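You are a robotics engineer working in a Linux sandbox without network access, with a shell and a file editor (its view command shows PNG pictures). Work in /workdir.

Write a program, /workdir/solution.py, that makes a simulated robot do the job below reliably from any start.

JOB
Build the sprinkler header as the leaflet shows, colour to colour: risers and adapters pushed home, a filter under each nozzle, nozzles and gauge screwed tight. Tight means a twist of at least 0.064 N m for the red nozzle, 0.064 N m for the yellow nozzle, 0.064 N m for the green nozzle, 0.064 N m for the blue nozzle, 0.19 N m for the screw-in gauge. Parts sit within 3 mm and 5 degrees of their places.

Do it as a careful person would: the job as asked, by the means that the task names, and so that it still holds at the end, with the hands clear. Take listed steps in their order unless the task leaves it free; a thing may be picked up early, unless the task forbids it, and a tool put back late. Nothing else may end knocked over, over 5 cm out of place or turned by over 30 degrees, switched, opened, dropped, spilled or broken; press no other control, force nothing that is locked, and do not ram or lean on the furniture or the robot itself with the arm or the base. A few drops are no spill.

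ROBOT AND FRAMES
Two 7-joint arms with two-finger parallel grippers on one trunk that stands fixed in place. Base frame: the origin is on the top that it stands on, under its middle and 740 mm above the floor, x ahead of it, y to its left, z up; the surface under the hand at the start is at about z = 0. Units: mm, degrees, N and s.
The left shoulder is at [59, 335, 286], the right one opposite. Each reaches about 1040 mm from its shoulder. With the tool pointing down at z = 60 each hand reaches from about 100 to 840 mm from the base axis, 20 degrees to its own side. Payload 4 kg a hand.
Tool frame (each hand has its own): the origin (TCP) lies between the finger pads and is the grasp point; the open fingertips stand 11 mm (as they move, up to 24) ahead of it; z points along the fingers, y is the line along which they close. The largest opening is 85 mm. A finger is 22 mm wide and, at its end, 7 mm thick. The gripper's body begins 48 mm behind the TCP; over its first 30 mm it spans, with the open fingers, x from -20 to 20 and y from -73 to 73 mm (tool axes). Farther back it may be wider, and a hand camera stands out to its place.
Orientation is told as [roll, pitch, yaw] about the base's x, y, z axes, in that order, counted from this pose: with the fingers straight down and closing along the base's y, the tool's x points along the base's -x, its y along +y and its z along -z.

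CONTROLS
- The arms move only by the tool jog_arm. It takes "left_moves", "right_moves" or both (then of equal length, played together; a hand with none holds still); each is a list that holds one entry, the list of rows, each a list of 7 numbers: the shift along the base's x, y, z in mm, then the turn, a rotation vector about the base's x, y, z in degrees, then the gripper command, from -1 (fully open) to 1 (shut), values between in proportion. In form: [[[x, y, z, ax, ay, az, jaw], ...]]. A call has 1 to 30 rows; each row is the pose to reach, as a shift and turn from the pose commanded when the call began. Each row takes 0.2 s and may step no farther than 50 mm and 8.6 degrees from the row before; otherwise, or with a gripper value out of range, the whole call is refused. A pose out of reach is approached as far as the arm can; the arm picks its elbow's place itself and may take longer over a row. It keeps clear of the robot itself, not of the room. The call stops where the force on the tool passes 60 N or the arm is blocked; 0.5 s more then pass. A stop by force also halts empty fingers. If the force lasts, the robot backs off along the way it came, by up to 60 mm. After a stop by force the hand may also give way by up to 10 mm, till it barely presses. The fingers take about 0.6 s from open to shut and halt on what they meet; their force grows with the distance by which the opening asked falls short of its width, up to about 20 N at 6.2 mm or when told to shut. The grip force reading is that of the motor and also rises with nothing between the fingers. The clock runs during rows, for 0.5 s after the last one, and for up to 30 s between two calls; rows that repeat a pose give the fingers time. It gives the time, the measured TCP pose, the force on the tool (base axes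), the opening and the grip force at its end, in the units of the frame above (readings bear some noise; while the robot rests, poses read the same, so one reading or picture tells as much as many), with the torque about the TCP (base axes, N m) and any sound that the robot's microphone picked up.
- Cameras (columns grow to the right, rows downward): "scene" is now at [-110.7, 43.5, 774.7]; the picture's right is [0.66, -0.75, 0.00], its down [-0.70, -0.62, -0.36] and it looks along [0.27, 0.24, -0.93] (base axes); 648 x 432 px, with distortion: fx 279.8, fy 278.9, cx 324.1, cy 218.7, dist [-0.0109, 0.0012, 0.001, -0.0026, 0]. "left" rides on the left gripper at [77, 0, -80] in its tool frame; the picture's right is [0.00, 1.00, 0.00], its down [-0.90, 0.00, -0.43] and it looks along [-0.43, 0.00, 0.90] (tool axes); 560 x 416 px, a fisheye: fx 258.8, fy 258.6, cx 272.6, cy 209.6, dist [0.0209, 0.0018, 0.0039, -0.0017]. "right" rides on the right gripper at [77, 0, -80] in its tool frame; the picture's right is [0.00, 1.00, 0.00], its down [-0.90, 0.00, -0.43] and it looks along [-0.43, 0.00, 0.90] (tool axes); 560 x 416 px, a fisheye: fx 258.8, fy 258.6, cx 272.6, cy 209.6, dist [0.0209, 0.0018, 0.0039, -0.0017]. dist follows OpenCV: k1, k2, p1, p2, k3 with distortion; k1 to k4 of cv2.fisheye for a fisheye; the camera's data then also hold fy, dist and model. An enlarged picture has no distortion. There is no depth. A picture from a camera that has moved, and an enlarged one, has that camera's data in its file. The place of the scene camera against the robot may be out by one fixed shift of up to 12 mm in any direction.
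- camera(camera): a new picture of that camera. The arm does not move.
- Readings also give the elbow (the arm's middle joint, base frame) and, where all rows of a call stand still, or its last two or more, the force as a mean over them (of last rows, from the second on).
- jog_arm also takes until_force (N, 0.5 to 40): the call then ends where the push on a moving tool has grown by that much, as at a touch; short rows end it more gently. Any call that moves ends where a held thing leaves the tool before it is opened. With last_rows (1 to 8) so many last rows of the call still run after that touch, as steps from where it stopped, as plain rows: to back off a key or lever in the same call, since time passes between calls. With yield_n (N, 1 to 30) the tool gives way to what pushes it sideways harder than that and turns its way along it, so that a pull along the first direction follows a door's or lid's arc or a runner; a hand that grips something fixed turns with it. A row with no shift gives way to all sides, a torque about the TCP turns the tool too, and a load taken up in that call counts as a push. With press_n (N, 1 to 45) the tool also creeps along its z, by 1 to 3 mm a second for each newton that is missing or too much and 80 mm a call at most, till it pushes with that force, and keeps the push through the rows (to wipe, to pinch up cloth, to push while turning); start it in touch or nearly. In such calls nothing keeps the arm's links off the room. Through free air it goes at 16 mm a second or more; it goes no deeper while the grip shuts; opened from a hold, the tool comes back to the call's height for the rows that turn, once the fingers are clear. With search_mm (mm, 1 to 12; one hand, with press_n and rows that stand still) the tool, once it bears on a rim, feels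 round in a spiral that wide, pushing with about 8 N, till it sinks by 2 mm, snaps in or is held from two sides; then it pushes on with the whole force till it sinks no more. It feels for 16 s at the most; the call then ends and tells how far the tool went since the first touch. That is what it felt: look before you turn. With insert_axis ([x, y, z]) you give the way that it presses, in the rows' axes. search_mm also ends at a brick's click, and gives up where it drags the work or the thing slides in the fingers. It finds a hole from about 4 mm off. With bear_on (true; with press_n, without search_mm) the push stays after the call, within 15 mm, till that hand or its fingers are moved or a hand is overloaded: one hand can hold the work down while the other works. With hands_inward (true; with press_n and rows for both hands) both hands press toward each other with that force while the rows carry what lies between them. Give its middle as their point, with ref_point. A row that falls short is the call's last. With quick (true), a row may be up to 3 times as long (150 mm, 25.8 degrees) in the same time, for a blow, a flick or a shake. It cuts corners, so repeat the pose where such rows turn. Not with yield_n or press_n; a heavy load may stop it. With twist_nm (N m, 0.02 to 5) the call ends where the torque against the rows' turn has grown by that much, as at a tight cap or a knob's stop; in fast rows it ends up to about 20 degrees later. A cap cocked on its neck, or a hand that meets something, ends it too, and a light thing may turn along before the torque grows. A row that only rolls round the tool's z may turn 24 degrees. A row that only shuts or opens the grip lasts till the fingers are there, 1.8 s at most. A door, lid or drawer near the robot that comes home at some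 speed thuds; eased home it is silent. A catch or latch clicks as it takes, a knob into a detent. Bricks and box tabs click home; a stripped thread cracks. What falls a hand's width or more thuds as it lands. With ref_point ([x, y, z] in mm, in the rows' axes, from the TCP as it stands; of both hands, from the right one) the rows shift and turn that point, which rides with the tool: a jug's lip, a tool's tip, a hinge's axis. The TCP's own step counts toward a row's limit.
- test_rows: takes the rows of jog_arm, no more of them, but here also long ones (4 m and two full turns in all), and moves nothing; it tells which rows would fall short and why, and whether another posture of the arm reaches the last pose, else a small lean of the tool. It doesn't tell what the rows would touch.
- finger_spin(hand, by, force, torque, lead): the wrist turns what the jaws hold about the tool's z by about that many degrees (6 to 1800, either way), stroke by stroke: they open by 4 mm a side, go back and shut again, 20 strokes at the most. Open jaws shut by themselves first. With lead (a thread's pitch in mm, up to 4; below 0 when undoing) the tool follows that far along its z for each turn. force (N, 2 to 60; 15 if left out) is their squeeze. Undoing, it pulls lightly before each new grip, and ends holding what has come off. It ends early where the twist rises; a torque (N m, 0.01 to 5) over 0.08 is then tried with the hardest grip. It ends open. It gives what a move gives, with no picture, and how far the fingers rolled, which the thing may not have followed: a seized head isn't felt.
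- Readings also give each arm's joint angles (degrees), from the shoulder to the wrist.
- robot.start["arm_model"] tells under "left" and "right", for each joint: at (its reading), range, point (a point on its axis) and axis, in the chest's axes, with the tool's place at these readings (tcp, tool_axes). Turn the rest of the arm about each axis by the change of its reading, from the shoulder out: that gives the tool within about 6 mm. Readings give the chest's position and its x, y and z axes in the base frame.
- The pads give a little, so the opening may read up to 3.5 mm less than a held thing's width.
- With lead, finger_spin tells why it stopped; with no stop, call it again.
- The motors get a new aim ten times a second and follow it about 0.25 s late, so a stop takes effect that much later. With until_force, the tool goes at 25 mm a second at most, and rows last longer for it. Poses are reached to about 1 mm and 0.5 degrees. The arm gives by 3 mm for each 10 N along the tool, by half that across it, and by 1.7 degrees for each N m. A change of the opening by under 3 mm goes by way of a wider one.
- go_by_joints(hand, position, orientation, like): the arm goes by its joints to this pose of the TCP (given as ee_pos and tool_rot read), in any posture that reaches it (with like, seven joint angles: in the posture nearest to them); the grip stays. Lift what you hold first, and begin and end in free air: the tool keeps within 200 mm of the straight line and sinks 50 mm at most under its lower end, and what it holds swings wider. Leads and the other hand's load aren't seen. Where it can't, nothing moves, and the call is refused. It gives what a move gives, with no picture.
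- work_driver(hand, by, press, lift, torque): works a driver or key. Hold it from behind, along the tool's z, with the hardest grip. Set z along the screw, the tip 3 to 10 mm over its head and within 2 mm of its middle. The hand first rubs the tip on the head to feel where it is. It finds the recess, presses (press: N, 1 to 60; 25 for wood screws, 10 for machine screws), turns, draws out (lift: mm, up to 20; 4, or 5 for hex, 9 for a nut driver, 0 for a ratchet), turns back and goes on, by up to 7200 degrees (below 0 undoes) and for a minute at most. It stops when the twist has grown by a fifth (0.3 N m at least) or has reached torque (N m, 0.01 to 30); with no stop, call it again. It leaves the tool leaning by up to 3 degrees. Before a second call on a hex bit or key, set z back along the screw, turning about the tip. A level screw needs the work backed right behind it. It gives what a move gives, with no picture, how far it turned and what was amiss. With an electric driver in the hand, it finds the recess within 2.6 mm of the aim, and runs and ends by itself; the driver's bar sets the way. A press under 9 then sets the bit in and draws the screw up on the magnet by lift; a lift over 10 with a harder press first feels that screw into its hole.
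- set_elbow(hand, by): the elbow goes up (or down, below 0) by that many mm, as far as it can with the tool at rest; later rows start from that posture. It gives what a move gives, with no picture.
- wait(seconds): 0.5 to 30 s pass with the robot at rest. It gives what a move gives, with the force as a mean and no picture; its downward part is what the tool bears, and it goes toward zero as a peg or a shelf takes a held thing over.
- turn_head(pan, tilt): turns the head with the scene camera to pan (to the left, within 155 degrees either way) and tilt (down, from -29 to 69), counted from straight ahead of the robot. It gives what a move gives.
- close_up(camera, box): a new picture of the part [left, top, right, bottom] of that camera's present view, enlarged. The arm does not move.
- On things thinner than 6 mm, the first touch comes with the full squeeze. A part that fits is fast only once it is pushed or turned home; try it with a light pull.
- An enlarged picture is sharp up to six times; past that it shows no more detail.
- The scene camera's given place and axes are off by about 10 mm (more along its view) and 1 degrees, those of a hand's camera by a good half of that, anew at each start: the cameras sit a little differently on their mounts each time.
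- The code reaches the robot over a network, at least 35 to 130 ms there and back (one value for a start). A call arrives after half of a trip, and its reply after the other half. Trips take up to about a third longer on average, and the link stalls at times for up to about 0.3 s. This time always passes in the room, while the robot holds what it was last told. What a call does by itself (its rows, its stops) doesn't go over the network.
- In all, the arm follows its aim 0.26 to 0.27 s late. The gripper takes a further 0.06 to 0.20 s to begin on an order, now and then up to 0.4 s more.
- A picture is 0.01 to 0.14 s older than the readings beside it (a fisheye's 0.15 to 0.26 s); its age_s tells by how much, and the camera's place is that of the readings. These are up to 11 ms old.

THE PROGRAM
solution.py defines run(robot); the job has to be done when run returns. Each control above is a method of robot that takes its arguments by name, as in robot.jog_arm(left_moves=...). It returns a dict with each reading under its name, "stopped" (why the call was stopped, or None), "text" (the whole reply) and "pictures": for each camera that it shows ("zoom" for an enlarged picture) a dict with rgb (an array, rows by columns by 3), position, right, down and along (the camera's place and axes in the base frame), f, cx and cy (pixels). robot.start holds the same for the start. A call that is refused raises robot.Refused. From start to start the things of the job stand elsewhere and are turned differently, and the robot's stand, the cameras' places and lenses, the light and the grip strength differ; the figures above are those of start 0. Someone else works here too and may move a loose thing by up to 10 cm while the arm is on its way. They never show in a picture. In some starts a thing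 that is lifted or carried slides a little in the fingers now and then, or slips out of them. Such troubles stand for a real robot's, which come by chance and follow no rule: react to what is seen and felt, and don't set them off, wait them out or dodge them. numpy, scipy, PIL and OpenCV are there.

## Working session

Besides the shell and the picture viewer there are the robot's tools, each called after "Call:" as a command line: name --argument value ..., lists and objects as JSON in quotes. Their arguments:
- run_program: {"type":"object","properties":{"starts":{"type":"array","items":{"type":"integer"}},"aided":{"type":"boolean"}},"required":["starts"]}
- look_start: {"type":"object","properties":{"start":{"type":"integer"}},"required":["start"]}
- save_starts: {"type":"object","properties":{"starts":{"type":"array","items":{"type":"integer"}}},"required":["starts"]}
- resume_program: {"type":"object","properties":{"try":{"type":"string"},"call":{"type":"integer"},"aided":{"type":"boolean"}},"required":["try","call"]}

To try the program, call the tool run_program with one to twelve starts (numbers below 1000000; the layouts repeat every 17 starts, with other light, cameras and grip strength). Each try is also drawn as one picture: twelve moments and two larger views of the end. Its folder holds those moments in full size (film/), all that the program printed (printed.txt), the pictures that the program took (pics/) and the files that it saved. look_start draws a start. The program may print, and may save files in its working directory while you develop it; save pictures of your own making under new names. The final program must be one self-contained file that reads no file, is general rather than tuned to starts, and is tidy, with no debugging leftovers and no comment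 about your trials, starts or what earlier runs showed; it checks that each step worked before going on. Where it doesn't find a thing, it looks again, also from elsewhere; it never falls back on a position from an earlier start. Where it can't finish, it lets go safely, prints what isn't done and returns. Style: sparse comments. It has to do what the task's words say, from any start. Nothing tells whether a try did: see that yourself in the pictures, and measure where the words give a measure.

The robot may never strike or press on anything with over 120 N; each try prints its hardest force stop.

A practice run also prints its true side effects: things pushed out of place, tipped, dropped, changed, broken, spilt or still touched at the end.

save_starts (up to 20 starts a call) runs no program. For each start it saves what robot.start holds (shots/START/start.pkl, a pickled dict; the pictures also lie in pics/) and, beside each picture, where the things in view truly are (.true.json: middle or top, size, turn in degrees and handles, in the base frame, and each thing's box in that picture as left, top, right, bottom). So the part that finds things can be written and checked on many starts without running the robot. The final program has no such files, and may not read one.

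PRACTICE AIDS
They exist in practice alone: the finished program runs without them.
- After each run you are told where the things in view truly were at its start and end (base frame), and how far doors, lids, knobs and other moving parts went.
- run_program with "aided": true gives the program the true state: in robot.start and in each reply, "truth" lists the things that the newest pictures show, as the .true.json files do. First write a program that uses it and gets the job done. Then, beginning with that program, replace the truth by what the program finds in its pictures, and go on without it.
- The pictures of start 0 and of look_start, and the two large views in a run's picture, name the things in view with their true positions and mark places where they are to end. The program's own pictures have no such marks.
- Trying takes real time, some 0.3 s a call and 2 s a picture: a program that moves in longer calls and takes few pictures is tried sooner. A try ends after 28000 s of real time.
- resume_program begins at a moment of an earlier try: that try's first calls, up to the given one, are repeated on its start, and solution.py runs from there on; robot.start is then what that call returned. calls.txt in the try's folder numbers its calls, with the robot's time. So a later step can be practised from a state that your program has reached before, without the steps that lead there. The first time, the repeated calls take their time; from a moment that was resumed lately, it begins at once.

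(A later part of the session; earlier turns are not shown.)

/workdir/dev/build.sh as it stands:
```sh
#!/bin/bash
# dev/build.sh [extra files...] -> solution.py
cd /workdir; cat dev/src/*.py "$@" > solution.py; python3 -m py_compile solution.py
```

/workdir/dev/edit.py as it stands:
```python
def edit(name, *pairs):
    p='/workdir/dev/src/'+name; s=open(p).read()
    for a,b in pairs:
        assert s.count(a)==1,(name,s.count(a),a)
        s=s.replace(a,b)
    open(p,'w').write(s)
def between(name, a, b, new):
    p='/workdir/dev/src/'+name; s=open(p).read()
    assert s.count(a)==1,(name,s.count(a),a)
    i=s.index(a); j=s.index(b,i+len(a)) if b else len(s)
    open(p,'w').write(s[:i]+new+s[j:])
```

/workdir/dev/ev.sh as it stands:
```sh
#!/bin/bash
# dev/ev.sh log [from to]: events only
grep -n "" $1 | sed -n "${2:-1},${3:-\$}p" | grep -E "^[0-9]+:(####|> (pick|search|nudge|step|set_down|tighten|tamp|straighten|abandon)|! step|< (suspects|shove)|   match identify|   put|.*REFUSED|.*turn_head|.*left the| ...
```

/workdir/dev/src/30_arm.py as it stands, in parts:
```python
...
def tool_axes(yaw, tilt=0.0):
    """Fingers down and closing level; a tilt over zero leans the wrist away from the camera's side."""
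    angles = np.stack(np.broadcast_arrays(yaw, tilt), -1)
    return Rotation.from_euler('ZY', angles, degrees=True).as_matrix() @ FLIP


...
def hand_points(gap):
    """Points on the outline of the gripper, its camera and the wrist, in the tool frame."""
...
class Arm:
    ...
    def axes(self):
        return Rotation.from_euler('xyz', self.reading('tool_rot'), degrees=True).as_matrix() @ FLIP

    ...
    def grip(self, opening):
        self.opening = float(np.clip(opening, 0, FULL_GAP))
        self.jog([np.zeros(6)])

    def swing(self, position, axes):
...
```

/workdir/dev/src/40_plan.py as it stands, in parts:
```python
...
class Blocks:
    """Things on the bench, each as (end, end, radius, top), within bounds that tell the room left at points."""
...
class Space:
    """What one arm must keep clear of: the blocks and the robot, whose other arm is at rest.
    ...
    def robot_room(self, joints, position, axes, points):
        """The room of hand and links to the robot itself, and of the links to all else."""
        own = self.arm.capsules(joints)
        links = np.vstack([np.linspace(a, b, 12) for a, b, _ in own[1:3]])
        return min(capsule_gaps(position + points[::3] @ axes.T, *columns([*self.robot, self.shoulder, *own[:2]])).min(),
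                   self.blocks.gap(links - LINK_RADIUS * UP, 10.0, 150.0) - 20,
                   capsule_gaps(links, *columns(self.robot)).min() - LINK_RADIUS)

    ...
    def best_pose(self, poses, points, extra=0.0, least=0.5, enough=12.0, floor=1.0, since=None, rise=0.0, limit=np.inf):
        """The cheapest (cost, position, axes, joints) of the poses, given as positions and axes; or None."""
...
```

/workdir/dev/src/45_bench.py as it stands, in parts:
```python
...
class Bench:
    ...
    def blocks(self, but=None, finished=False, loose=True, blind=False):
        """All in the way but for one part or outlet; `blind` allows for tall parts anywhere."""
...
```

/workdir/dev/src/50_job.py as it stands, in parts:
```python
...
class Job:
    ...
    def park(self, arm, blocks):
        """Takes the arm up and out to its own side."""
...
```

```bash
cd /workdir; sed -i 's/^set -e//' dev/ev.sh; W=150 dev/ev.sh runs/023_start4/log.txt 110 | grep -v "put .*from\|> step"
```

```text
110: put red adapter [265.6 347.6 0. ] [0.0, 0.0, 1.0] 
111: put red nozzle [254.5 215.7 0. ] [0.0, 0.0, 1.0] 
112: put yellow adapter [333.2 274. -0. ] [0.0, 0.0, 1.0] 
113: put filter [146.3 -4.4 12. ] [0.0, 0.0, 1.0] 
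114: put filter [169.7 -44.3 12. ] [0.0, 0.0, 1.0] 
115: put yellow riser [314.3 660.6 10. ] [0.0, 0.0, 1.0] 
116: put green riser [253.9 662.4 10. ] [0.0, 0.0, 1.0] 
117: put red riser [254.1 603.4 10. ] [0.0, 0.0, 1.0] 
119:> pick Plan(64 right red adapter lean0 sp14 at[259.6 348.1 43. ] to[230.1 329.5 0. ]) cpu66
129: match identify M([266.5 346.6 0. ] e0.55 p0.48 r0.77 s0.63)
141:> set_down right [[230.1 329.5 0. ] [0. 0. 1.]] cpu79
168:> pick Plan(5 right red nozzle lean0 sp14 at[254.4 214.5 31.3] to[210.1 149.5 0. ]) cpu91
189:> set_down right [[210.1 149.5 0. ] [0. 0. 1.]] cpu95
209:> pick Plan(69 right yellow nozzle lean-20 sp14 at[168.1 306.4 33.6] to[110.1 189.5 0. ]) cpu109
229:> set_down right [[110.1 189.5 0. ] [0. 0. 1.]] cpu112
256:> pick Plan(44 left gauge lean0 sp14 at[243.4 25.1 67. ] to[300.7 469.5 52. ]) cpu117
281:#### DROP gauge [245.4 26.2 92.7]
285:! step: forced drop
290:> search gauge cpu120
294: put gauge [222.4 22.8 18. ] [0.0, 0.0, 1.0] 
295:< suspects <6>
297: match identify M([224.1 21. 30. ] e0.57 p0.88 r0.06 s1.01)
298: put gauge [224.1 21. 30. ] [0.0, 0.0, 1.0] 
300:> pick Plan(22 left gauge lean0 sp14 at[224.1 21. 79. ] to[300.7 469.5 52. ]) cpu206
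307: match identify M([225. 23. 18.] e0.53 p0.88 r0.23 s0.94)
351:! step: the gauge did not stay on
370:> search gauge cpu242
373:< suspects <7>
375: match identify M([187.8 454.1 44. ] ax[0.0, 0.0, -1.0] e0.46 p0.81 r0.00 s0.74)
376: put gauge [187.8 454.1 44. ] [0.0, 0.0, -1.0] 
377:> pick Plan(122 left gauge lean150 sp14 at[187.8 457.2 28.6] to[129.2 740.5 21.6] ax[-0.87, -0.5, 0.0]) cpu329
393:> set_down left [[129.2 740.5 21.6] [-0.9 -0.5 0. ]] cpu331
412:> search gauge cpu333
417:< suspects <6>
419: match identify M([126.3 740.5 21.6] ax[-0.87, -0.5, 0.0] e0.56 p0.93 r0.57 s1.05)
420: put gauge [126.3 740.5 21.6] [-0.87, -0.5, 0.0] 
421:> pick Plan(112 left gauge lean60 sp14 at[95.6 722.7 29.3] to[130.1 749.5 0. ]) cpu408
438:> set_down left [[130.1 749.5 0. ] [0. 0. 1.]] cpu410
455:> pick Plan(20 left gauge lean0 sp14 at[130.1 749.5 49. ] to[300.7 469.5 52. ]) cpu413
506:> pick Plan(19 left red riser lean0 sp14 at[252.3 603.5 71. ] to[300.4 399.5 47.5]) cpu417
553:> pick Plan(11 left yellow riser lean0 sp14 at[314.5 661.2 89. ] to[300.1 329.5 47.5]) cpu423
574:#### DROP yellow riser [318.6 485.1 175. ]
575: 373 t786 l jog_ [-1. 3.3 -3.6 0. 0. 0. -0.3] -> [317.7 489.2 251.4] [0. 0. -50.] F [-0.5 0. 0.2] gap 56.7 q ['heard: thud']
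578:! step: forced drop
583:> search yellow riser cpu426
586:< suspects [[376.5 561.5 13.8]]
588: match identify M([334.3 517.6 11.1] ax[0.71, 0.71, 0.04] e0.53 p0.94 r0.00 s1.00)
589: put yellow riser [334.3 517.6 11.1] [0.71, 0.71, 0.04] 
590:> pick Plan(200 left yellow riser lean73 sp7 at[379.1 562.5 28.8] to[130.1 649.5 0. ]) cpu446
609:> set_down left [[130.1 649.5 0. ] [0. 0. 1.]] cpu450
629:> pick Plan(16 left yellow riser lean0 sp14 at[130.1 649.5 79. ] to[300.1 329.5 47.5]) cpu454
675:> pick Plan(14 left green riser lean0 sp14 at[254.6 663. 107. ] to[299.9 259.5 47.5]) cpu460
723:> pick Plan(14 left blue riser lean0 sp14 at[312.7 601.2 125. ] to[299.6 189.5 47.5]) cpu468
769:> pick Plan(84 right red adapter lean20 sp14 at[227.5 324.3 45.3] to[300.4 399.5 97.5]) cpu477
782:! step: the red adapter is not as it was
786:> search red adapter cpu480
790: put red adapter [230.7 330.3 0. ] [0.0, 0.0, 1.0] 
791:< suspects []
794:< suspects []
797:< suspects []
800:< suspects []
805:< suspects []
810:< suspects []
813:< suspects [[229.2 329.1 10.6]]
815: match identify M([230.7 328.5 0. ] e0.42 p1.00 r0.29 s0.84)
816: put red adapter [230.7 328.5 0. ] [0.0, 0.0, 1.0] 
818:> pick Plan(72 right red adapter lean-20 sp14 at[227.8 323.6 45.3] to[300.4 399.5 97.5]) cpu507
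838:#### DROP red adapter [230.2 330.1 113. ]
839: 533 t1085 r jog_ [1.3 0.4 -2.2 0. 0. 0. -0.3] -> [228.3 325.5 155.9] [-0. -20. 60.] F [0.1 0.2 0.7] gap 58.2 q ['heard: thud']
842:! step: forced drop
847:> search red adapter cpu508
851:< suspects []
854:< suspects []
857: put red adapter [232.1 330.2 0. ] [0.0, 0.0, 1.0] 
858:< suspects [[232.1 330.2 10.6]]
860: match identify M([231.8 329.1 0. ] e0.57 p1.00 r0.68 s1.25)
861: put red adapter [231.8 329.1 0. ] [0.0, 0.0, 1.0] 
863:> pick Plan(72 right red adapter lean-20 sp14 at[228.5 324.4 45.3] to[300.4 399.5 97.5]) cpu524
904:> tamp red adapter 1 cpu529
925:> pick Plan(97 left yellow adapter lean-20 sp14 at[339. 273.7 45.3] to[300.1 329.5 115.5]) cpu533
972:> pick Plan(73 left green adapter lean-30 sp14 at[125.9 419.1 45.4] to[299.9 259.5 133.5]) cpu539
996:#### DROP green adapter [224.1 337.8 210.9]
997: 630 t1249 l jog_ [3.3 2.1 2.3 0. 0. 0. -0.3] -> [227.1 347.7 258. ] [0. -30. -90.] F [0. 0.2 -0.6] gap 55.9 q ['heard: thud']
1000:! step: forced drop
1005:> search green adapter cpu541
1008:< suspects [[132. 450.6 13.3]]
1010: match identify M([125.1 458.9 13.3] ax[0.66, -0.75, 0.0] e0.44 p0.92 r0.50 s0.87)
1011: put green adapter [125.1 458.9 13.3] [0.66, -0.75, 0.0] 
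1012:> pick Plan(184 right green adapter lean-45 sp14 at[150.3 429.9 27.4] to[170.1 469.5 0. ]) cpu555
1033:> set_down right [[170.1 469.5 0. ] [0. 0. 1.]] cpu557
1036: 653 go_by_joints REFUSED it found no way there; nothing moved
1040:! step: the right arm cannot go there (it found no way there; nothing moved)
1043:> set_down right [[110.1 569.5 0. ] [0. 0. 1.]] cpu559
1045: 654 go_by_joints REFUSED it found no way there; nothing moved
1048:! step: the right arm cannot go there (it found no way there; nothing moved)
1051:> set_down right [[150.1 329.5 0. ] [0. 0. 1.]] cpu561
1054: 656 go_by_joints REFUSED it found no way there; nothing moved
1057:! step: the right arm cannot go there (it found no way there; nothing moved)
1060:> set_down right [[118.1 490.3 13.3] [0.5 -0.9 0. ]] cpu563
1077:> search green adapter cpu565
1082:< suspects [[121.1 480.5 13.3] [120.8 480.5 13.3]]
1084: match identify M([115.8 489.5 13.3] ax[0.5, -0.87, 0.0] e0.48 p0.68 r0.73 s0.82)
1085: put green adapter [115.8 489.5 13.3] [0.5, -0.87, 0.0] 
1086:> pick Plan(179 right green adapter lean45 sp14 at[135. 456.2 27.4] to[130.1 529.5 0. ]) cpu581
1105:> set_down right [[130.1 529.5 0. ] [0. 0. 1.]] cpu582
1108: 686 go_by_joints REFUSED it found no way there; nothing moved
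1112:! step: the right arm cannot go there (it found no way there; nothing moved)
1114:#### FAILED ('adapter', 'green', 3)
1115:> set_down right [[150.1 509.5 0. ] [0. 0. 1.]] cpu583
1117: 687 go_by_joints REFUSED it found no way there; nothing moved
1121:> set_down right [[90.1 529.5 0. ] [0. 0. 1.]] cpu584
1123: 688 go_by_joints REFUSED it found no way there; nothing moved
1127:> set_down right [[130.1 449.5 0. ] [0. 0. 1.]] cpu586
1130: 690 go_by_joints REFUSED it found no way there; nothing moved
1134:> abandon cpu586
1141:> pick Plan(61 right blue adapter lean10 sp14 at[224.6 404.8 44.6] to[299.6 189.5 151.5]) cpu586
1192:> pick Plan(37 left filter lean0 sp14 at[186.4 17.4 58. ] to[300.4 399.5 124.5]) cpu592
1214:#### DROP filter [186.1 15.1 141.9]
1215: 743 t1457 l jog_ [1.4 1.7 -4. 0. 0. 0. -0. ] -> [187.6 17.6 182.4] [-0. 0. 170.] F [0. 0.6 0.3] gap 44.1 q ['heard: thud']
1218:! step: forced drop
1223:> search filter cpu593
1226:< suspects <10>
1228: match identify M([163.1 33.9 4.9] ax[-0.19, 0.98, 0.08] e0.55 p0.70 r0.00 s0.76)
1229: put filter [163.1 33.9 4.9] [-0.19, 0.98, 0.08] 
1230:> nudge filter cpu619
1231:< shove_needed [15 True]
1232:< shove_needed [90 False]
1233:< shove_needed [0 False]
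1234:< shove_needed [0 False]
1242:> search filter cpu630
1246:< suspects <9>
1248: match identify M([158.6 28.3 4.9] ax[-0.19, 0.98, 0.08] e0.52 p0.70 r0.00 s0.72)
1249: put filter [158.6 28.3 4.9] [-0.19, 0.98, 0.08] 
1250:> nudge filter cpu661
1251:< shove_needed [15 True]
1252:< shove_needed [90 False]
1253:< shove_needed [0 False]
1254:< shove_needed [0 False]
1265:> search filter cpu675
1269:< suspects <9>
1271: match identify M([142.2 23.2 4.9] ax[0.0, 1.0, 0.08] e0.52 p0.74 r0.00 s0.77)
1272: put filter [142.2 23.2 4.9] [0.0, 1.0, 0.08] 
1273:> nudge filter cpu700
1274:< shove_needed [28 True]
1275:< shove_needed [42 True]
1276:< shove_needed [0 False]
1277:< shove_needed [15 False]
1286:> search filter cpu709
1290:< suspects <7>
1292: match identify M([134.4 17. 4.9] ax[0.0, 1.0, 0.08] e0.50 p0.73 r0.00 s0.72)
1293: put filter [134.4 17. 4.9] [0.0, 1.0, 0.08] 
1296: 784 turn_head {'pan': -61.64012790783193, 'tilt': 60} None
1297:> nudge filter cpu739
1298:< shove_needed [28 True]
1299:< shove_needed [15 True]
1300:< shove_needed [0 False]
1301:< shove_needed [0 False]
1313:> search filter cpu745
1317:< suspects <7>
1319: match identify M([123.3 11. 4.9] ax[-0.07, 0.99, 0.08] e0.49 p0.73 r0.00 s0.72)
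1320: put filter [123.3 11. 4.9] [-0.07, 0.99, 0.08] 
1321:> nudge filter cpu781
1322:< shove_needed [15 True]
1323:< shove_needed [28 True]
1324:< shove_needed [0 False]
1325:< shove_needed [0 False]
1336:> search filter cpu790
1340:< suspects <6>
1342: match identify M([110. 4.8 4.9] ax[-0.19, 0.98, 0.08] e0.53 p0.90 r0.00 s0.95)
1343: put filter [110. 4.8 4.9] [-0.19, 0.98, 0.08] 
1344:> nudge filter cpu835
1345:< shove_needed [42 True]
1346:< shove_needed [15 True]
1347:< shove_needed [0 False]
1348:< shove_needed [0 False]
1359:! step: the filter cannot be reached
1364:> search filter cpu846
1368:< suspects <7>
1370: match identify M([115.2 -33.8 4.9] ax[0.14, -0.99, 0.08] e0.23 p0.84 r0.00 s0.38)
1372: match identify M([13.1 -20.3 4.9] ax[-0.0, -1.0, 0.08] e0.24 p0.72 r0.00 s0.35)
1374: match identify M([13.5 -20.1 4.9] ax[-0.0, -1.0, 0.08] e0.24 p0.73 r0.00 s0.35)
1377:< suspects <7>
1379: match identify M([105.9 3.7 4.9] ax[-0.19, 0.98, 0.08] e0.58 p0.90 r0.00 s1.04)
1380: put filter [105.9 3.7 4.9] [-0.19, 0.98, 0.08] 
1381:> pick Plan(144 right filter lean-90E sp14 at[98.9 17.6 28.9] to[122.7 96.6 4.9] ax[0.5, 0.86, 0.08]) cpu937
1400:> set_down right [[122.7 96.6 4.9] [0.5 0.9 0.1]] cpu939
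1416:> search filter cpu939
1420:< suspects <7>
1422: match identify M([268.7 209.9 -0. ] e0.23 p0.60 r0.00 s0.27)
1424: match identify M([28.3 -91.4 4.9] ax[-0.86, 0.5, 0.08] e0.11 p0.82 r0.00 s0.19)
1426: match identify M([151.2 447.5 4.9] ax[-0.5, 0.86, 0.08] e0.38 p0.77 r0.00 s0.59)
1429:< suspects <11>
1431: match identify M([136.6 631.8 4.9] ax[-0.8, -0.6, 0.08] e0.33 p1.01 r0.00 s0.68)
1432: put filter [136.6 631.8 4.9] [-0.8, -0.6, 0.08] 
1433:> pick Plan(43 left filter lean-86 sp14 at[116.7 616.8 25.9] to[103.1 697. 4.9] ax[-0.86, -0.5, 0.08]) cpu1039
1453:! step: the fingers missed the filter
1458:> search filter cpu1042
1462:< suspects <8>
1464: match identify M([57.5 692.1 4.9] ax[-0.32, -0.94, 0.08] e0.22 p0.96 r0.00 s0.43)
1466: match identify M([6.1 548.6 4.9] ax[-0.26, 0.96, 0.08] e0.27 p0.42 r0.00 s0.23)
1468: match identify M([7.7 548.9 4.9] ax[-0.26, 0.96, 0.08] e0.26 p0.40 r0.00 s0.21)
1471:< suspects [[-15.2 686.3 4.6] [213.1 678.2 6.9] [210.9 699.3 6.9] [211. 699.5 6.9] [213.5 687.8 6.9]]
1473: match identify M([-6.9 707.9 4.9] ax[-0.32, -0.94, 0.08] e0.23 p0.97 r0.00 s0.45)
1475: match identify M([184.8 688. 4.9] ax[1.0, 0.0, 0.08] e0.13 p0.74 r0.00 s0.19)
1477: match identify M([185.6 699.7 4.9] ax[1.0, 0.0, 0.08] e0.17 p0.80 r0.00 s0.27)
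1480:< suspects <10>
1482: match identify M([98.9 627.2 4.9] ax[0.26, 0.96, 0.08] e0.30 p0.84 r0.00 s0.50)
1484: match identify M([107.7 688.1 4.9] ax[0.56, 0.83, 0.08] e0.18 p0.98 r0.00 s0.34)
1486: match identify M([21.7 719.5 4.9] ax[-1.0, 0.0, 0.08] e0.12 p0.62 r0.00 s0.14)
1489:< suspects <6>
1491: match identify M([11.2 355.5 4.9] ax[0.92, -0.39, 0.08] e0.23 p0.84 r0.00 s0.39)
1493: match identify M([246.6 700. 4.9] ax[-1.0, 0.0, 0.08] e0.19 p0.69 r0.00 s0.26)
1495: match identify M([247.5 700.2 4.9] ax[-1.0, 0.0, 0.08] e0.19 p0.64 r0.00 s0.25)
1498:< suspects <7>
1500: match identify M([107.1 809.2 4.9] ax[0.5, 0.86, 0.08] e0.27 p0.92 r0.00 s0.50)
1502: match identify M([96.8 814.3 4.9] ax[0.44, 0.9, 0.08] e0.26 p0.87 r0.00 s0.45)
1504: match identify M([81.5 822.3 4.9] ax[0.44, 0.9, 0.08] e0.23 p0.80 r0.00 s0.36)
1507:< suspects <8>
1509: match identify M([-1.1 404.5 4.9] ax[0.7, -0.7, 0.08] e0.26 p0.97 r0.00 s0.51)
1511: match identify M([-42.9 447.2 4.9] ax[0.56, -0.83, 0.08] e0.22 p0.85 r0.00 s0.37)
1513: match identify M([264.1 439. 0. ] e0.22 p0.66 r0.00 s0.29)
1516:< suspects <9>
1518: match identify M([183.9 383.2 4.9] ax[-0.5, 0.86, 0.08] e0.29 p0.92 r0.00 s0.54)
1520: match identify M([322.7 439.1 30. ] ax[0.0, 0.0, -1.0] e0.32 p0.41 r0.00 s0.26)
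1522: match identify M([183.9 383.3 4.9] ax[-0.5, 0.86, 0.08] e0.29 p0.92 r0.00 s0.53)
1525:< suspects <10>
1527: match identify M([316.8 409.3 4.9] ax[0.32, 0.94, 0.08] e0.28 p0.56 r0.00 s0.31)
1529: match identify M([333. 451.6 0. ] e0.26 p0.56 r0.00 s0.29)
1531: match identify M([300. 585.8 34.9] ax[0.5, -0.86, 0.08] e0.23 p0.68 r0.00 s0.32)
1534:< suspects <12>
1536: match identify M([306.6 751.5 4.9] ax[0.7, -0.7, 0.08] e0.24 p0.91 r0.00 s0.44)
1538: match identify M([306.5 751.4 4.9] ax[0.7, -0.7, 0.08] e0.24 p0.92 r0.00 s0.43)
1540: match identify M([294.6 753.4 4.9] ax[-0.5, 0.86, 0.08] e0.31 p0.96 r0.00 s0.59)
1543:< suspects <10>
1545: match identify M([142.8 421.6 4.9] ax[-0.9, 0.44, 0.08] e0.31 p0.94 r0.00 s0.59)
1547: match identify M([-34.3 269.1 4.9] ax[0.75, -0.65, 0.08] e0.32 p0.91 r0.00 s0.58)
1549: match identify M([16.8 383.2 4.9] ax[-0.5, 0.86, 0.08] e0.12 p0.67 r0.00 s0.16)
1552:< suspects <11>
1554: match identify M([171.4 254.3 4.9] ax[-0.7, 0.7, 0.08] e0.28 p0.91 r0.00 s0.51)
1556: match identify M([205.3 204.5 4.9] ax[-0.0, -1.0, 0.08] e0.13 p0.70 r0.00 s0.18)
1558: match identify M([50.3 345.2 4.9] ax[-0.26, 0.96, 0.08] e0.28 p0.74 r0.00 s0.41)
1561:< suspects <8>
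1563: match identify M([360.9 383.4 4.9] ax[0.96, -0.26, 0.08] e0.23 p1.02 r0.00 s0.47)
1565: match identify M([333.7 443.6 0. ] e0.24 p0.63 r0.00 s0.30)
1567: match identify M([321.6 201. 4.9] ax[0.19, 0.98, 0.08] e0.31 p0.68 r0.00 s0.42)
1570:< suspects <7>
1572: match identify M([146.5 67.4 4.9] ax[-0.8, 0.6, 0.08] e0.36 p0.74 r0.00 s0.53)
1574: match identify M([325. 453.5 4.9] ax[-0.0, -1.0, 0.08] e0.25 p0.66 r0.00 s0.33)
1576: match identify M([207.5 174.6 30. ] ax[0.0, 0.0, -1.0] e0.22 p0.54 r0.00 s0.23)
1581:< suspects <8>
1583: match identify M([123.3 94.2 4.9] ax[0.5, 0.86, 0.08] e0.53 p1.01 r0.00 s1.07)
1584: put filter [123.3 94.2 4.9] [0.5, 0.86, 0.08] 
1585:> pick Plan(128 right filter lean56 sp14 at[137.5 118.9 29. ] to[70.1 129.5 0. ]) cpu1760
1588: 951 go_by_joints REFUSED it found no way there; nothing moved
1592:! step: the left arm cannot go there (it found no way there; nothing moved)
1596:> pick Plan(128 right filter lean56 sp14 at[137.5 118.9 29. ] to[70.1 129.5 0. ]) cpu1765
1615:> set_down right [[70.1 129.5 0. ] [0. 0. 1.]] cpu1768
1635:> pick Plan(78 right filter lean20 sp14 at[69.8 129.6 48.3] to[300.4 399.5 124.5]) cpu1774
```

```bash
cd /workdir; python3 - <<'E'
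exec(open('/workdir/dev/edit.py').read())
E
for s in 0 4 8; do grep -B4 "REFUSED" runs/023_start$s/log.txt | grep -E "REFUSED|> hover|jog_|go_b" | sed -E 's/ +/ /g; s/\[ /[/g' | cut -c1-150 | tail -22; echo; done; head -c 1500 runs/023_start0/calls.txt; grep -n "go_by" runs/023_start0/calls.txt | sed -n 40,42p
```

```text
 331 t1155 r jog_ [0. 0. 25. 0. 0. 0. 1.] -> [92.7 148.1 54.1] [-0. -15. 118.] F [0.2 -0.4 -0.7] gap 26.8 q 
> hover right [[150.4 149.6 0. ] [0. 0. 1.]] 0.00 None cpu1004 rss526
 332 t1157 r jog_ [0. 0. 200. 0. 0. 0. 1.] -> [91.8 148.7 254.6] [0. -15. 118.] F [-0.2 0. -0.7] gap 26.8 q 
 333 go_by_joints REFUSED it found no way there; nothing moved
 362 t1221 r jog_ [0. 0. 25. 0. 0. 0. 1.] -> [76.1 100.4 55. ] [0. -15. -120.] F [0.9 -0.4 -0.3] gap 26.8 q 
> hover right [[70.4 69.6 0. ] [0. 0. 1.]] 0.00 None cpu1023 rss526
 363 t1223 r jog_ [0. 0. 100. 0. 0. 0. 1.] -> [76. 99.7 155.1] [0. -15. -120.] F [0. 0.6 0.1] gap 26.8 q 
 364 go_by_joints REFUSED it found no way there; nothing moved
 654 t1920 r jog_ [0. 0. 25. 0. 0. 0. 1.] -> [144.4 82.8 54.4] [-0. -30. 150.] F [0.2 0. 0.3] gap 27.2 q 
> hover right [[70.4 89.6 0. ] [0. 0. 1.]] 0.00 None cpu1415 rss526
 655 t1922 r jog_ [0. 0. 60. 0. 0. 0. 1.] -> [144.2 82.5 113.7] [-0. -30. 150.] F [0.5 -0.4 -0.6] gap 27.2 q 
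 656 go_by_joints REFUSED it found no way there; nothing moved
 680 t1983 r jog_ [0. 0. 25. 0. 0. 0. 1.] -> [120.5 88.4 53.5] [-0. -15. 180.] F [-1.2 0. -0.7] gap 27.1 q 
> hover right [[130.4 149.6 0. ] [0. 0. 1.]] 0.00 None cpu1450 rss526
 681 t1987 r jog_ [0. 0. 280. 0. 0. 0. 1.] -> [119.8 88. 334.1] [0. -15. 180.] F [-0.1 -0.1 -0.9] gap 27.1 q 
 682 go_by_joints REFUSED it found no way there; nothing moved

 651 t1295 r jog_ [0. 0. 25. 0. 0. 0. 1.] -> [151.2 430.6 52.8] [0. 45. -50.] F [-1. 0.2 0.3] gap 27.6 q 
> hover right [[170.1 469.5 0. ] [0. 0. 1.]] 0.00 None cpu557 rss472
 652 t1297 r jog_ [0. 0. 120. 0. 0. 0. 1.] -> [149.7 430.1 173.4] [0. 45. -50.] F [0.4 0.7 -0.3] gap 27.6 q 
 653 go_by_joints REFUSED it found no way there; nothing moved
> hover right [[110.1 569.5 0. ] [0. 0. 1.]] 0.00 None cpu559 rss472
 654 go_by_joints REFUSED it found no way there; nothing moved
> hover right [[150.1 329.5 0. ] [0. 0. 1.]] 0.00 None cpu561 rss472
 655 t1303 r jog_ [0. 0. 73. 0. 0. 0. 1.] -> [151.2 431.1 246. ] [0. 45. -50.] F [1. -0.2 -0.4] gap 27.6 q 
 656 go_by_joints REFUSED it found no way there; nothing moved
 684 t1364 r jog_ [0. 0. 25. 0. 0. 0. 1.] -> [135.2 458.1 52.1] [0. -45. 121.] F [1.1 0.9 0.6] gap 27.0 q 
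> hover right [[130.1 529.5 0. ] [0. 0. 1.]] 0.00 None cpu582 rss472
 685 t1366 r jog_ [0. 0. 60. 0. 0. 0. 1.] -> [135.1 458. 112.9] [0. -45. 121.] F [0.4 -0.1 0. ] gap 27.0 q 
 686 go_by_joints REFUSED it found no way there; nothing moved
> hover right [[150.1 509.5 0. ] [0. 0. 1.]] 0.00 None cpu583 rss472
 687 go_by_joints REFUSED it found no way there; nothing moved
> hover right [[90.1 529.5 0. ] [0. 0. 1.]] 0.00 None cpu584 rss472
 688 go_by_joints REFUSED it found no way there; nothing moved
> hover right [[130.1 449.5 0. ] [0. 0. 1.]] 0.00 None cpu586 rss472
 689 t1370 r jog_ [0. 0. 14.7 0. 0. 0. 1. ] -> [136.2 458.5 127.5] [0. -45. 121.] F [-0.8 0.7 -0.6] gap 27.0 q 
 690 go_by_joints REFUSED it found no way there; nothing moved
 950 t2843 r jog_ [0. 0. 0. 0. 0. 0. 0.4] -> [320.2 -520.2 399.8] [0. 0. 40.] F [0.7 0.6 0.4] gap 26.6 q 
 951 go_by_joints REFUSED it found no way there; nothing moved

 113 t222 r jog_ [0. 0. 25. 0. 0. 0. 1.] -> [354. 110.4 54.5] [-0. -30. 100.] F [-0.3 0. -1. ] gap 42.7 q 
> hover right [[41.7 159.8 21.6] [-1. 0. 0.]] 0.00 None cpu170 rss429
 114 t224 r jog_ [0. 0. 100. 0. 0. 0. 1.] -> [354.4 111. 154.8] [-0. -30. 100.] F [0.5 0.4 -0.7] gap 42.7 q 
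 115 go_by_joints REFUSED it found no way there; nothing moved
> hover right [[58.8 208.8 21.6] [-0.9 0.5 0. ]] 0.00 None cpu172 rss429
 116 go_by_joints REFUSED it found no way there; nothing moved
> hover right [[58.8 208.8 21.6] [-0.9 0.5 0. ]] 0.00 None cpu173 rss429
 117 go_by_joints REFUSED it found no way there; nothing moved
> hover right [[58.8 208.8 21.6] [-0.9 0.5 0. ]] 0.00 None cpu208 rss429
 118 go_by_joints REFUSED it found no way there; nothing moved
> hover right [[58.8 208.8 21.6] [-0.9 0.5 0. ]] 0.00 None cpu208 rss429
 119 go_by_joints REFUSED it found no way there; nothing moved
 640 t1519 l jog_ [0. 0. 25. 0. 0. 0. 1.] -> [3.6 -184.4 53.2] [-0. -15. -163.] F [0.3 0.5 0. ] gap 13.5 q 
> hover left [[126.8 -132.8 4.9] [0.9 -0.5 0.1]] 0.00 None cpu794 rss445
 641 t1522 l jog_ [0. 0. 220. 0. 0. 0. 1.] -> [4. -183.9 273.7] [-0. -15. -163.] F [0.5 0.8 -0.6] gap 13.5 q 
 642 go_by_joints REFUSED it found no way there; nothing moved

1 0.1 s camera
2 0.1 s camera
3 0.2 s camera
4 5.5 s go_by_joints
5 8.2 s go_by_joints
6 8.3 s camera
7 11.3 s go_by_joints
8 11.3 s camera
9 18.2 s go_by_joints
10 18.3 s camera
11 18.5 s close_up
12 18.6 s close_up
13 18.7 s close_up
14 18.8 s close_up
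15 20.4 s go_by_joints
16 20.5 s camera
17 20.7 s close_up
18 20.8 s close_up
19 20.9 s close_up
20 20.9 s close_up
21 29.1 s go_by_joints
22 29.1 s camera
23 29.3 s close_up
24 29.4 s close_up
25 29.5 s close_up
26 29.6 s close_up
27 31.2 s go_by_joints
28 31.3 s camera
29 31.5 s close_up
30 31.6 s close_up
31 31.7 s close_up
32 33.8 s go_by_joints
33 33.9 s camera
34 34.1 s close_up
35 34.2 s close_up
36 34.5 s close_up
37 34.6 s close_up
38 41.6 s go_by_joints
39 41.6 s camera
40 41.8 s close_up
41 41.9 s close_up
42 42.0 s close_up
43 42.1 s close_up
44 51.1 s go_by_joints
45 51.2 s camera
46 51.4 s close_up
47 51.5 s close_up
48 51.5 s close_up
49 51.6 s close_up
50 61.7 s go_by_joints
51 66.6 s go_by_joints
52 66.6 s camera
53 69.1 s go_by_joints
54 69.2 s camera
55 74.0 s go_by_joints
56 74.1 s camera
57 74.3 s close_up
58 74.4 s close_up
59 74.5 s close_up
60 76.2 s go_by_joints
61 76.3 s camera
62 76.5 s close_up
63 76.6 s close_up
64 76.7 s close_up
65 76.8 s close_up
66 84.7 s go_by_joints
67 84.8 s camera
68 84.9 s close_up
69 85.0 s close_up
70 85.1 s close_up
71 85.2 s close_up
72 86.5 s go_by_joints
73 86.6 s camera
74 86.9 s close_up
75 87.0 s close_up
76 87.1 s close_up
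77 90.4 s go_by_joints
78 90.4 s camera225:225 926.5 s go_by_joints
239:239 969.4 s go_by_joints
253:253 991.7 s go_by_joints
```

```bash
cd /workdir; cat > dev/exp1.py <<'E'


import pickle
def run(robot):
    j = Job(robot); rig = j.rig; b = j.bench; blocks = b.blocks(blind=True)
    L, R = rig.arms
    j.park(L, blocks); j.park(R, blocks); R.grip(27)
    rng = np.random.default_rng(int(abs(rig.pan) * 10)); out = []
    free = Blocks([(np.array([900., 0, 0]), np.array([900., 0, 0]), 1, 1)], lambda p: 100)
    home = np.array([200., 50, 330]), tool_axes(240)
    R.swing(*home)
    while rig.state['time'] < 200 and len(out) < 90:
        p = np.array([rng.uniform(30, 200), rng.uniform(50, 520), rng.uniform(95, 150)])
        tilt = rng.choice([30, 45, 60, 75]) * rng.choice([1, -1]); yaw = rng.uniform(0, 360)
        A = tool_axes(yaw, tilt)
        S = Space(R, free, 0.0)
        pose = S.best_pose((p[None], A[None]), hand_points(27))
        if not pose or (p + hand_points(27) @ A.T)[:, 0].max() > 270: continue
        room = S.robot_room(pose[3], p, A, hand_points(27))
        spin = Rotation.from_matrix(A @ R.axes.T).as_rotvec(degrees=True)
        t = robot.test_rows(right_moves=[[[*map(float, p - R.position), *map(float, spin), 0.0]]])['text']
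        try:
            R.swing(p, A); ok = 'ok'; q = R.joints
        except Trouble as e:
            ok = str(e)[-50:]; q = None
        out.append((p, A, pose[3], ok, q, L.joints, rig.pan, t))
        print(p.round(), tilt, round(yaw), pose[3].round(), round(room), ok, '|', t[:200].replace('\n', ' '))
        if q is not None:
            try: R.swing(*home)
            except Trouble as e: print('back', e)
    pickle.dump(out, open('out.pkl', 'wb'))
E
dev/build.sh dev/exp1.py
```

```text
(no output)
```

Call:
run_program --starts '[0,17,34]'

```text
start 0: the program ran to its end; ended at 204 s after 51 calls; force stops 0; side effects: none; picture: runs/024_start0/film.png
truly, at the start (base frame, mm): filter screen middle [118.0, -56.0, 27.0], turned -98.0 degrees; filter screen middle [112.0, -101.0, 27.0], turned -98.0 degrees; filter screen middle [163.0, -62.0, 27.0], turned -98.0 degrees; filter screen middle [157.0, -107.0, 27.0], turned -98.0 degrees; red-collared riser middle [162.0, 523.0, 43.0], turned -59.0 degrees; red spray adapter middle [345.0, 270.0, 24.0], turned -81.0 degrees; red nozzle middle [101.0, 202.0, 13.0], turned -114.0 degrees; yellow-collared riser middle [183.0, 605.0, 52.0], turned -59.0 degrees; yellow spray adapter middle [213.0, 248.0, 24.0], turned -95.0 degrees; yellow nozzle middle [261.0, 277.0, 13.0], turned -97.0 degrees; green-collared riser middle [132.0, 575.0, 61.0], turned -59.0 degrees; green spray adapter middle [262.0, 383.0, 24.0], turned -115.0 degrees; green nozzle middle [332.0, 56.0, 13.0], turned -66.0 degrees; blue-collared riser middle [214.0, 554.0, 70.0], turned -59.0 degrees; blue spray adapter middle [161.0, 248.0, 24.0], turned -123.0 degrees; blue nozzle middle [226.0, 149.0, 13.0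], turned -92.0 degrees
truly, at the end (base frame, mm): filter screen middle [118.0, -56.0, 27.0], turned -98.0 degrees; filter screen middle [112.0, -101.0, 27.0], turned -98.0 degrees; filter screen middle [163.0, -62.0, 27.0], turned -98.0 degrees; filter screen middle [157.0, -107.0, 27.0], turned -98.0 degrees; red-collared riser middle [162.0, 523.0, 43.0], turned -59.0 degrees; red spray adapter middle [345.0, 270.0, 24.0], turned -81.0 degrees; red nozzle middle [101.0, 202.0, 13.0], turned -114.0 degrees; yellow-collared riser middle [183.0, 605.0, 52.0], turned -59.0 degrees; yellow spray adapter middle [213.0, 248.0, 24.0], turned -95.0 degrees; yellow nozzle middle [261.0, 277.0, 13.0], turned -97.0 degrees; green-collared riser middle [132.0, 575.0, 61.0], turned -59.0 degrees; green spray adapter middle [262.0, 383.0, 24.0], turned -115.0 degrees; green nozzle middle [332.0, 56.0, 13.0], turned -66.0 degrees; blue-collared riser middle [214.0, 554.0, 70.0], turned -59.0 degrees; blue spray adapter middle [161.0, 248.0, 24.0], turned -123.0 degrees; blue nozzle middle [226.0, 149.0, 13.0], turned -92.0 degrees
[ 37. 213. 114.] -45 135 [ 71.  39.   0. 113. -85.  40. -41.] 38 ok | every row is in reach
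[112.  60. 138.] -45 255 [ 80.  55.   0.  67.  -3. 102.  -4.] 21 ok | every row is in reach
[173. 471. 108.] 30 286 [ 77.  63.   0.  47. -20.  46.  40.] 26 ok | right hand would fall short: row 1 (row 1: the arm would meet the other arm; short by 158.0 mm and 18.0 degrees; another posture of the arm reaches the last pose)
[ 76. 134. 123.] -75 116 [  53.   61.    0.  143. -121.   87.   21.] 10 ok | every row is in reach
[ 86. 210. 128.] 30 309 [ 74.  34.   0. 106. -50.  32.  96.] 9 ok | every row is in reach
[169. 220. 118.] -45 97 [  68.   35.    0.  123. -132.   28.  -23.] 76 ok | every row is in reach
[165. 191. 145.] 45 275 [  68.   29.    0.  128. -133.   26.  156.] 75 ok | every row is in reach
[ 93. 172. 124.] 30 298 [ 74.  29.   0. 117. -62.  23. 100.] 42 ok | every row is in reach
[ 36. 168. 120.] -75 23 [128.  61.   0.  97.  70.  82.  22.] 26 ot go there (it found no way there; nothing moved) | right hand would fall short: row 1 (row 1: the arm would meet the robot's body; short by 40.0 mm and 21.0 degrees; another posture of the arm reaches the last pose)
[151. 278. 108.] -30 93 [  78.   38.    0.  101.  -34.   13. -133.] 10 ok | every row is in reach
[121. 207. 140.] -60 106 [  64.   40.    0.  133. -135.   55.   -6.] 62 ok | every row is in reach
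[ 94. 131. 116.] -30 105 [ 77.  25.   0. 128. -94.  13. -62.] 36 ok | every row is in reach
[139. 288. 144.] 60 285 [  68.   43.    0.  118. -132.   46.  164.] 12 ok | every row is in reach
[ 97. 155. 142.] 30 45 [ 76.  51.   0.  65. -15.  90. 152.] 17 ok | every row is in reach
[ 48. 159. 143.] 30 23 [ 77.  46.   0.  77. -24.  78. 136.] 13 ok | every row is in reach

start 17: the program ran to its end; ended at 213 s after 55 calls; force stops 0; side effects: none; picture: runs/024_start17/film.png
truly, at the start (base frame, mm): filter screen middle [118.0, -56.0, 27.0], turned -98.0 degrees; filter screen middle [112.0, -101.0, 27.0], turned -98.0 degrees; filter screen middle [163.0, -62.0, 27.0], turned -98.0 degrees; filter screen middle [157.0, -107.0, 27.0], turned -98.0 degrees; red-collared riser middle [162.0, 523.0, 43.0], turned -59.0 degrees; red spray adapter middle [345.0, 270.0, 24.0], turned -81.0 degrees; red nozzle middle [101.0, 202.0, 13.0], turned -114.0 degrees; yellow-collared riser middle [183.0, 605.0, 52.0], turned -59.0 degrees; yellow spray adapter middle [213.0, 248.0, 24.0], turned -95.0 degrees; yellow nozzle middle [261.0, 277.0, 13.0], turned -97.0 degrees; green-collared riser middle [132.0, 575.0, 61.0], turned -59.0 degrees; green spray adapter middle [262.0, 383.0, 24.0], turned -115.0 degrees; green nozzle middle [332.0, 56.0, 13.0], turned -66.0 degrees; blue-collared riser middle [214.0, 554.0, 70.0], turned -59.0 degrees; blue spray adapter middle [161.0, 248.0, 24.0], turned -123.0 degrees; blue nozzle middle [226.0, 149.0, 13.0], turned -92.0 degrees
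truly, at the end (base frame, mm): filter screen middle [118.0, -56.0, 27.0], turned -98.0 degrees; filter screen middle [112.0, -101.0, 27.0], turned -98.0 degrees; filter screen middle [163.0, -62.0, 27.0], turned -98.0 degrees; filter screen middle [157.0, -107.0, 27.0], turned -98.0 degrees; red-collared riser middle [162.0, 523.0, 43.0], turned -59.0 degrees; red spray adapter middle [345.0, 270.0, 24.0], turned -81.0 degrees; red nozzle middle [101.0, 202.0, 13.0], turned -114.0 degrees; yellow-collared riser middle [183.0, 605.0, 52.0], turned -59.0 degrees; yellow spray adapter middle [213.0, 248.0, 24.0], turned -95.0 degrees; yellow nozzle middle [261.0, 277.0, 13.0], turned -97.0 degrees; green-collared riser middle [132.0, 575.0, 61.0], turned -59.0 degrees; green spray adapter middle [262.0, 383.0, 24.0], turned -115.0 degrees; green nozzle middle [332.0, 56.0, 13.0], turned -66.0 degrees; blue-collared riser middle [214.0, 554.0, 70.0], turned -59.0 degrees; blue spray adapter middle [161.0, 248.0, 24.0], turned -123.0 degrees; blue nozzle middle [226.0, 149.0, 13.0], turned -92.0 degrees
[ 34. 230. 121.] 45 316 [ 72.  40.   0. 110. -81.  40. 134.] 12 ok | every row is in reach
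[168. 230. 106.] 30 234 [ 88.  36.   0. 107.  57.  19. -85.] 17 ok | every row is in reach
[168.  81. 100.] -30 270 [79. 50.  0. 76.  6. 83.  9.] 42 ok | every row is in reach
[ 92.  71. 134.] -30 259 [84. 45.  0. 80. -2. 85. -4.] 18 ok | every row is in reach
[162. 281. 137.] -45 98 [  72.   37.    0.  112. -118.   21.  -41.] 23 ok | every row is in reach
[105.  90.  98.] 30 321 [ 63.  31.   0. 121. -58.  36. 129.] 29 ok | every row is in reach
[178. 465. 103.] -30 105 [  76.   62.    0.   49.  -20.   44. -140.] 27 ok | every row is in reach
[ 70.  85. 125.] -30 167 [ 67.  32.   0. 111. -40.  51. -51.] 12 ok | every row is in reach
[132. 157. 117.] -30 237 [ 76.  57.   0.  58.  -9.  94. -17.] 31 ok | every row is in reach
[103. 130. 139.] 30 57 [ 78.  51.   0.  67. -10.  91. 162.] 40 ok | every row is in reach
[133. 125. 139.] 30 299 [ 65.  25.   0. 121. -59.  28. 106.] 74 ok | every row is in reach
[159. 132. 134.] 30 281 [ 68.  24.   0. 125. -71.  17. 100.] 80 ok | every row is in reach
[ 32. 210.  98.] -60 141 [ 64.  50.   0. 113. -93.  58. -19.] 46 ok | every row is in reach
[185. 314. 109.] 45 271 [  73.   42.    0.  107. -135.   18.  149.] 18 ok | every row is in reach
[138.  99. 121.] 30 282 [ 68.  23.   0. 132. -91.  16. 121.] 53 ok | every row is in reach
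[ 76.  74. 132.] 30 61 [ 80.  44.   0.  82. -10.  82. 165.] 17 ok | every row is in reach

start 34: the program ran to its end; ended at 208 s after 49 calls; force stops 0; side effects: none; picture: runs/024_start34/film.png
truly, at the start (base frame, mm): filter screen middle [118.0, -56.0, 27.0], turned -98.0 degrees; filter screen middle [112.0, -101.0, 27.0], turned -98.0 degrees; filter screen middle [163.0, -62.0, 27.0], turned -98.0 degrees; filter screen middle [157.0, -107.0, 27.0], turned -98.0 degrees; red-collared riser middle [162.0, 523.0, 43.0], turned -59.0 degrees; red spray adapter middle [345.0, 270.0, 24.0], turned -81.0 degrees; red nozzle middle [101.0, 202.0, 13.0], turned -114.0 degrees; yellow-collared riser middle [183.0, 605.0, 52.0], turned -59.0 degrees; yellow spray adapter middle [213.0, 248.0, 24.0], turned -95.0 degrees; yellow nozzle middle [261.0, 277.0, 13.0], turned -97.0 degrees; green-collared riser middle [132.0, 575.0, 61.0], turned -59.0 degrees; green spray adapter middle [262.0, 383.0, 24.0], turned -115.0 degrees; green nozzle middle [332.0, 56.0, 13.0], turned -66.0 degrees; blue-collared riser middle [214.0, 554.0, 70.0], turned -59.0 degrees; blue spray adapter middle [161.0, 248.0, 24.0], turned -123.0 degrees; blue nozzle middle [226.0, 149.0, 13.0], turned -92.0 degrees
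truly, at the end (base frame, mm): filter screen middle [118.0, -56.0, 27.0], turned -98.0 degrees; filter screen middle [112.0, -101.0, 27.0], turned -98.0 degrees; filter screen middle [163.0, -62.0, 27.0], turned -98.0 degrees; filter screen middle [157.0, -107.0, 27.0], turned -98.0 degrees; red-collared riser middle [162.0, 523.0, 43.0], turned -59.0 degrees; red spray adapter middle [345.0, 270.0, 24.0], turned -81.0 degrees; red nozzle middle [101.0, 202.0, 13.0], turned -114.0 degrees; yellow-collared riser middle [183.0, 605.0, 52.0], turned -59.0 degrees; yellow spray adapter middle [213.0, 248.0, 24.0], turned -95.0 degrees; yellow nozzle middle [261.0, 277.0, 13.0], turned -97.0 degrees; green-collared riser middle [132.0, 575.0, 61.0], turned -59.0 degrees; green spray adapter middle [262.0, 383.0, 24.0], turned -115.0 degrees; green nozzle middle [332.0, 56.0, 13.0], turned -66.0 degrees; blue-collared riser middle [214.0, 554.0, 70.0], turned -59.0 degrees; blue spray adapter middle [161.0, 248.0, 24.0], turned -123.0 degrees; blue nozzle middle [226.0, 149.0, 13.0], turned -92.0 degrees
[128. 168. 118.] -45 102 [  68.   32.    0.  133. -136.   34.  -14.] 64 ok | every row is in reach
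[176. 229. 134.] 45 243 [  87.   33.    0.  122.  135.   24. -155.] 6 ok | every row is in reach
[ 46.  95. 129.] -30 239 [ 83.  46.   0.  79. -12.  83. -20.] 11 ok | every row is in reach
[195. 162.  97.] 30 237 [  82.   32.    0.  121.   91.   12. -113.] 36 ok | every row is in reach
[106. 216. 104.] 45 294 [  69.   38.    0.  121. -113.   33.  152.] 33 ok | every row is in reach
[151. 259. 142.] -30 97 [  76.   33.    0.  103.  -35.   19. -128.] 22 ok | every row is in reach
[107.  60. 103.] -30 216 [ 70.  43.   0.  92. -17.  72. -25.] 11 ok | every row is in reach
[190.  57. 106.] -30 318 [88. 41.  0. 96. 25. 66. 35.] 11 ok | every row is in reach
[ 32. 226. 111.] -75 127 [  64.   59.    0.  123. -118.   76.    1.] 25 ok | every row is in reach
[ 82. 191. 148.] 45 312 [ 65.  34.   0. 115. -79.  42. 134.] 53 ok | every row is in reach
[ 77. 189. 138.] -60 109 [  69.   40.    0.  138. -139.   58.   -2.] 31 ok | every row is in reach
[200.  83. 141.] 30 105 [  80.   46.    0.   76.   12.   85. -159.] 52 ok | every row is in reach
[ 37. 179. 115.] 45 306 [  72.   35.    0.  125. -104.   36.  152.] 44 ok | every row is in reach
[ 47. 110. 147.] 30 338 [ 71.  28.   0. 112. -43.  47. 119.] 19 ok | every row is in reach
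```

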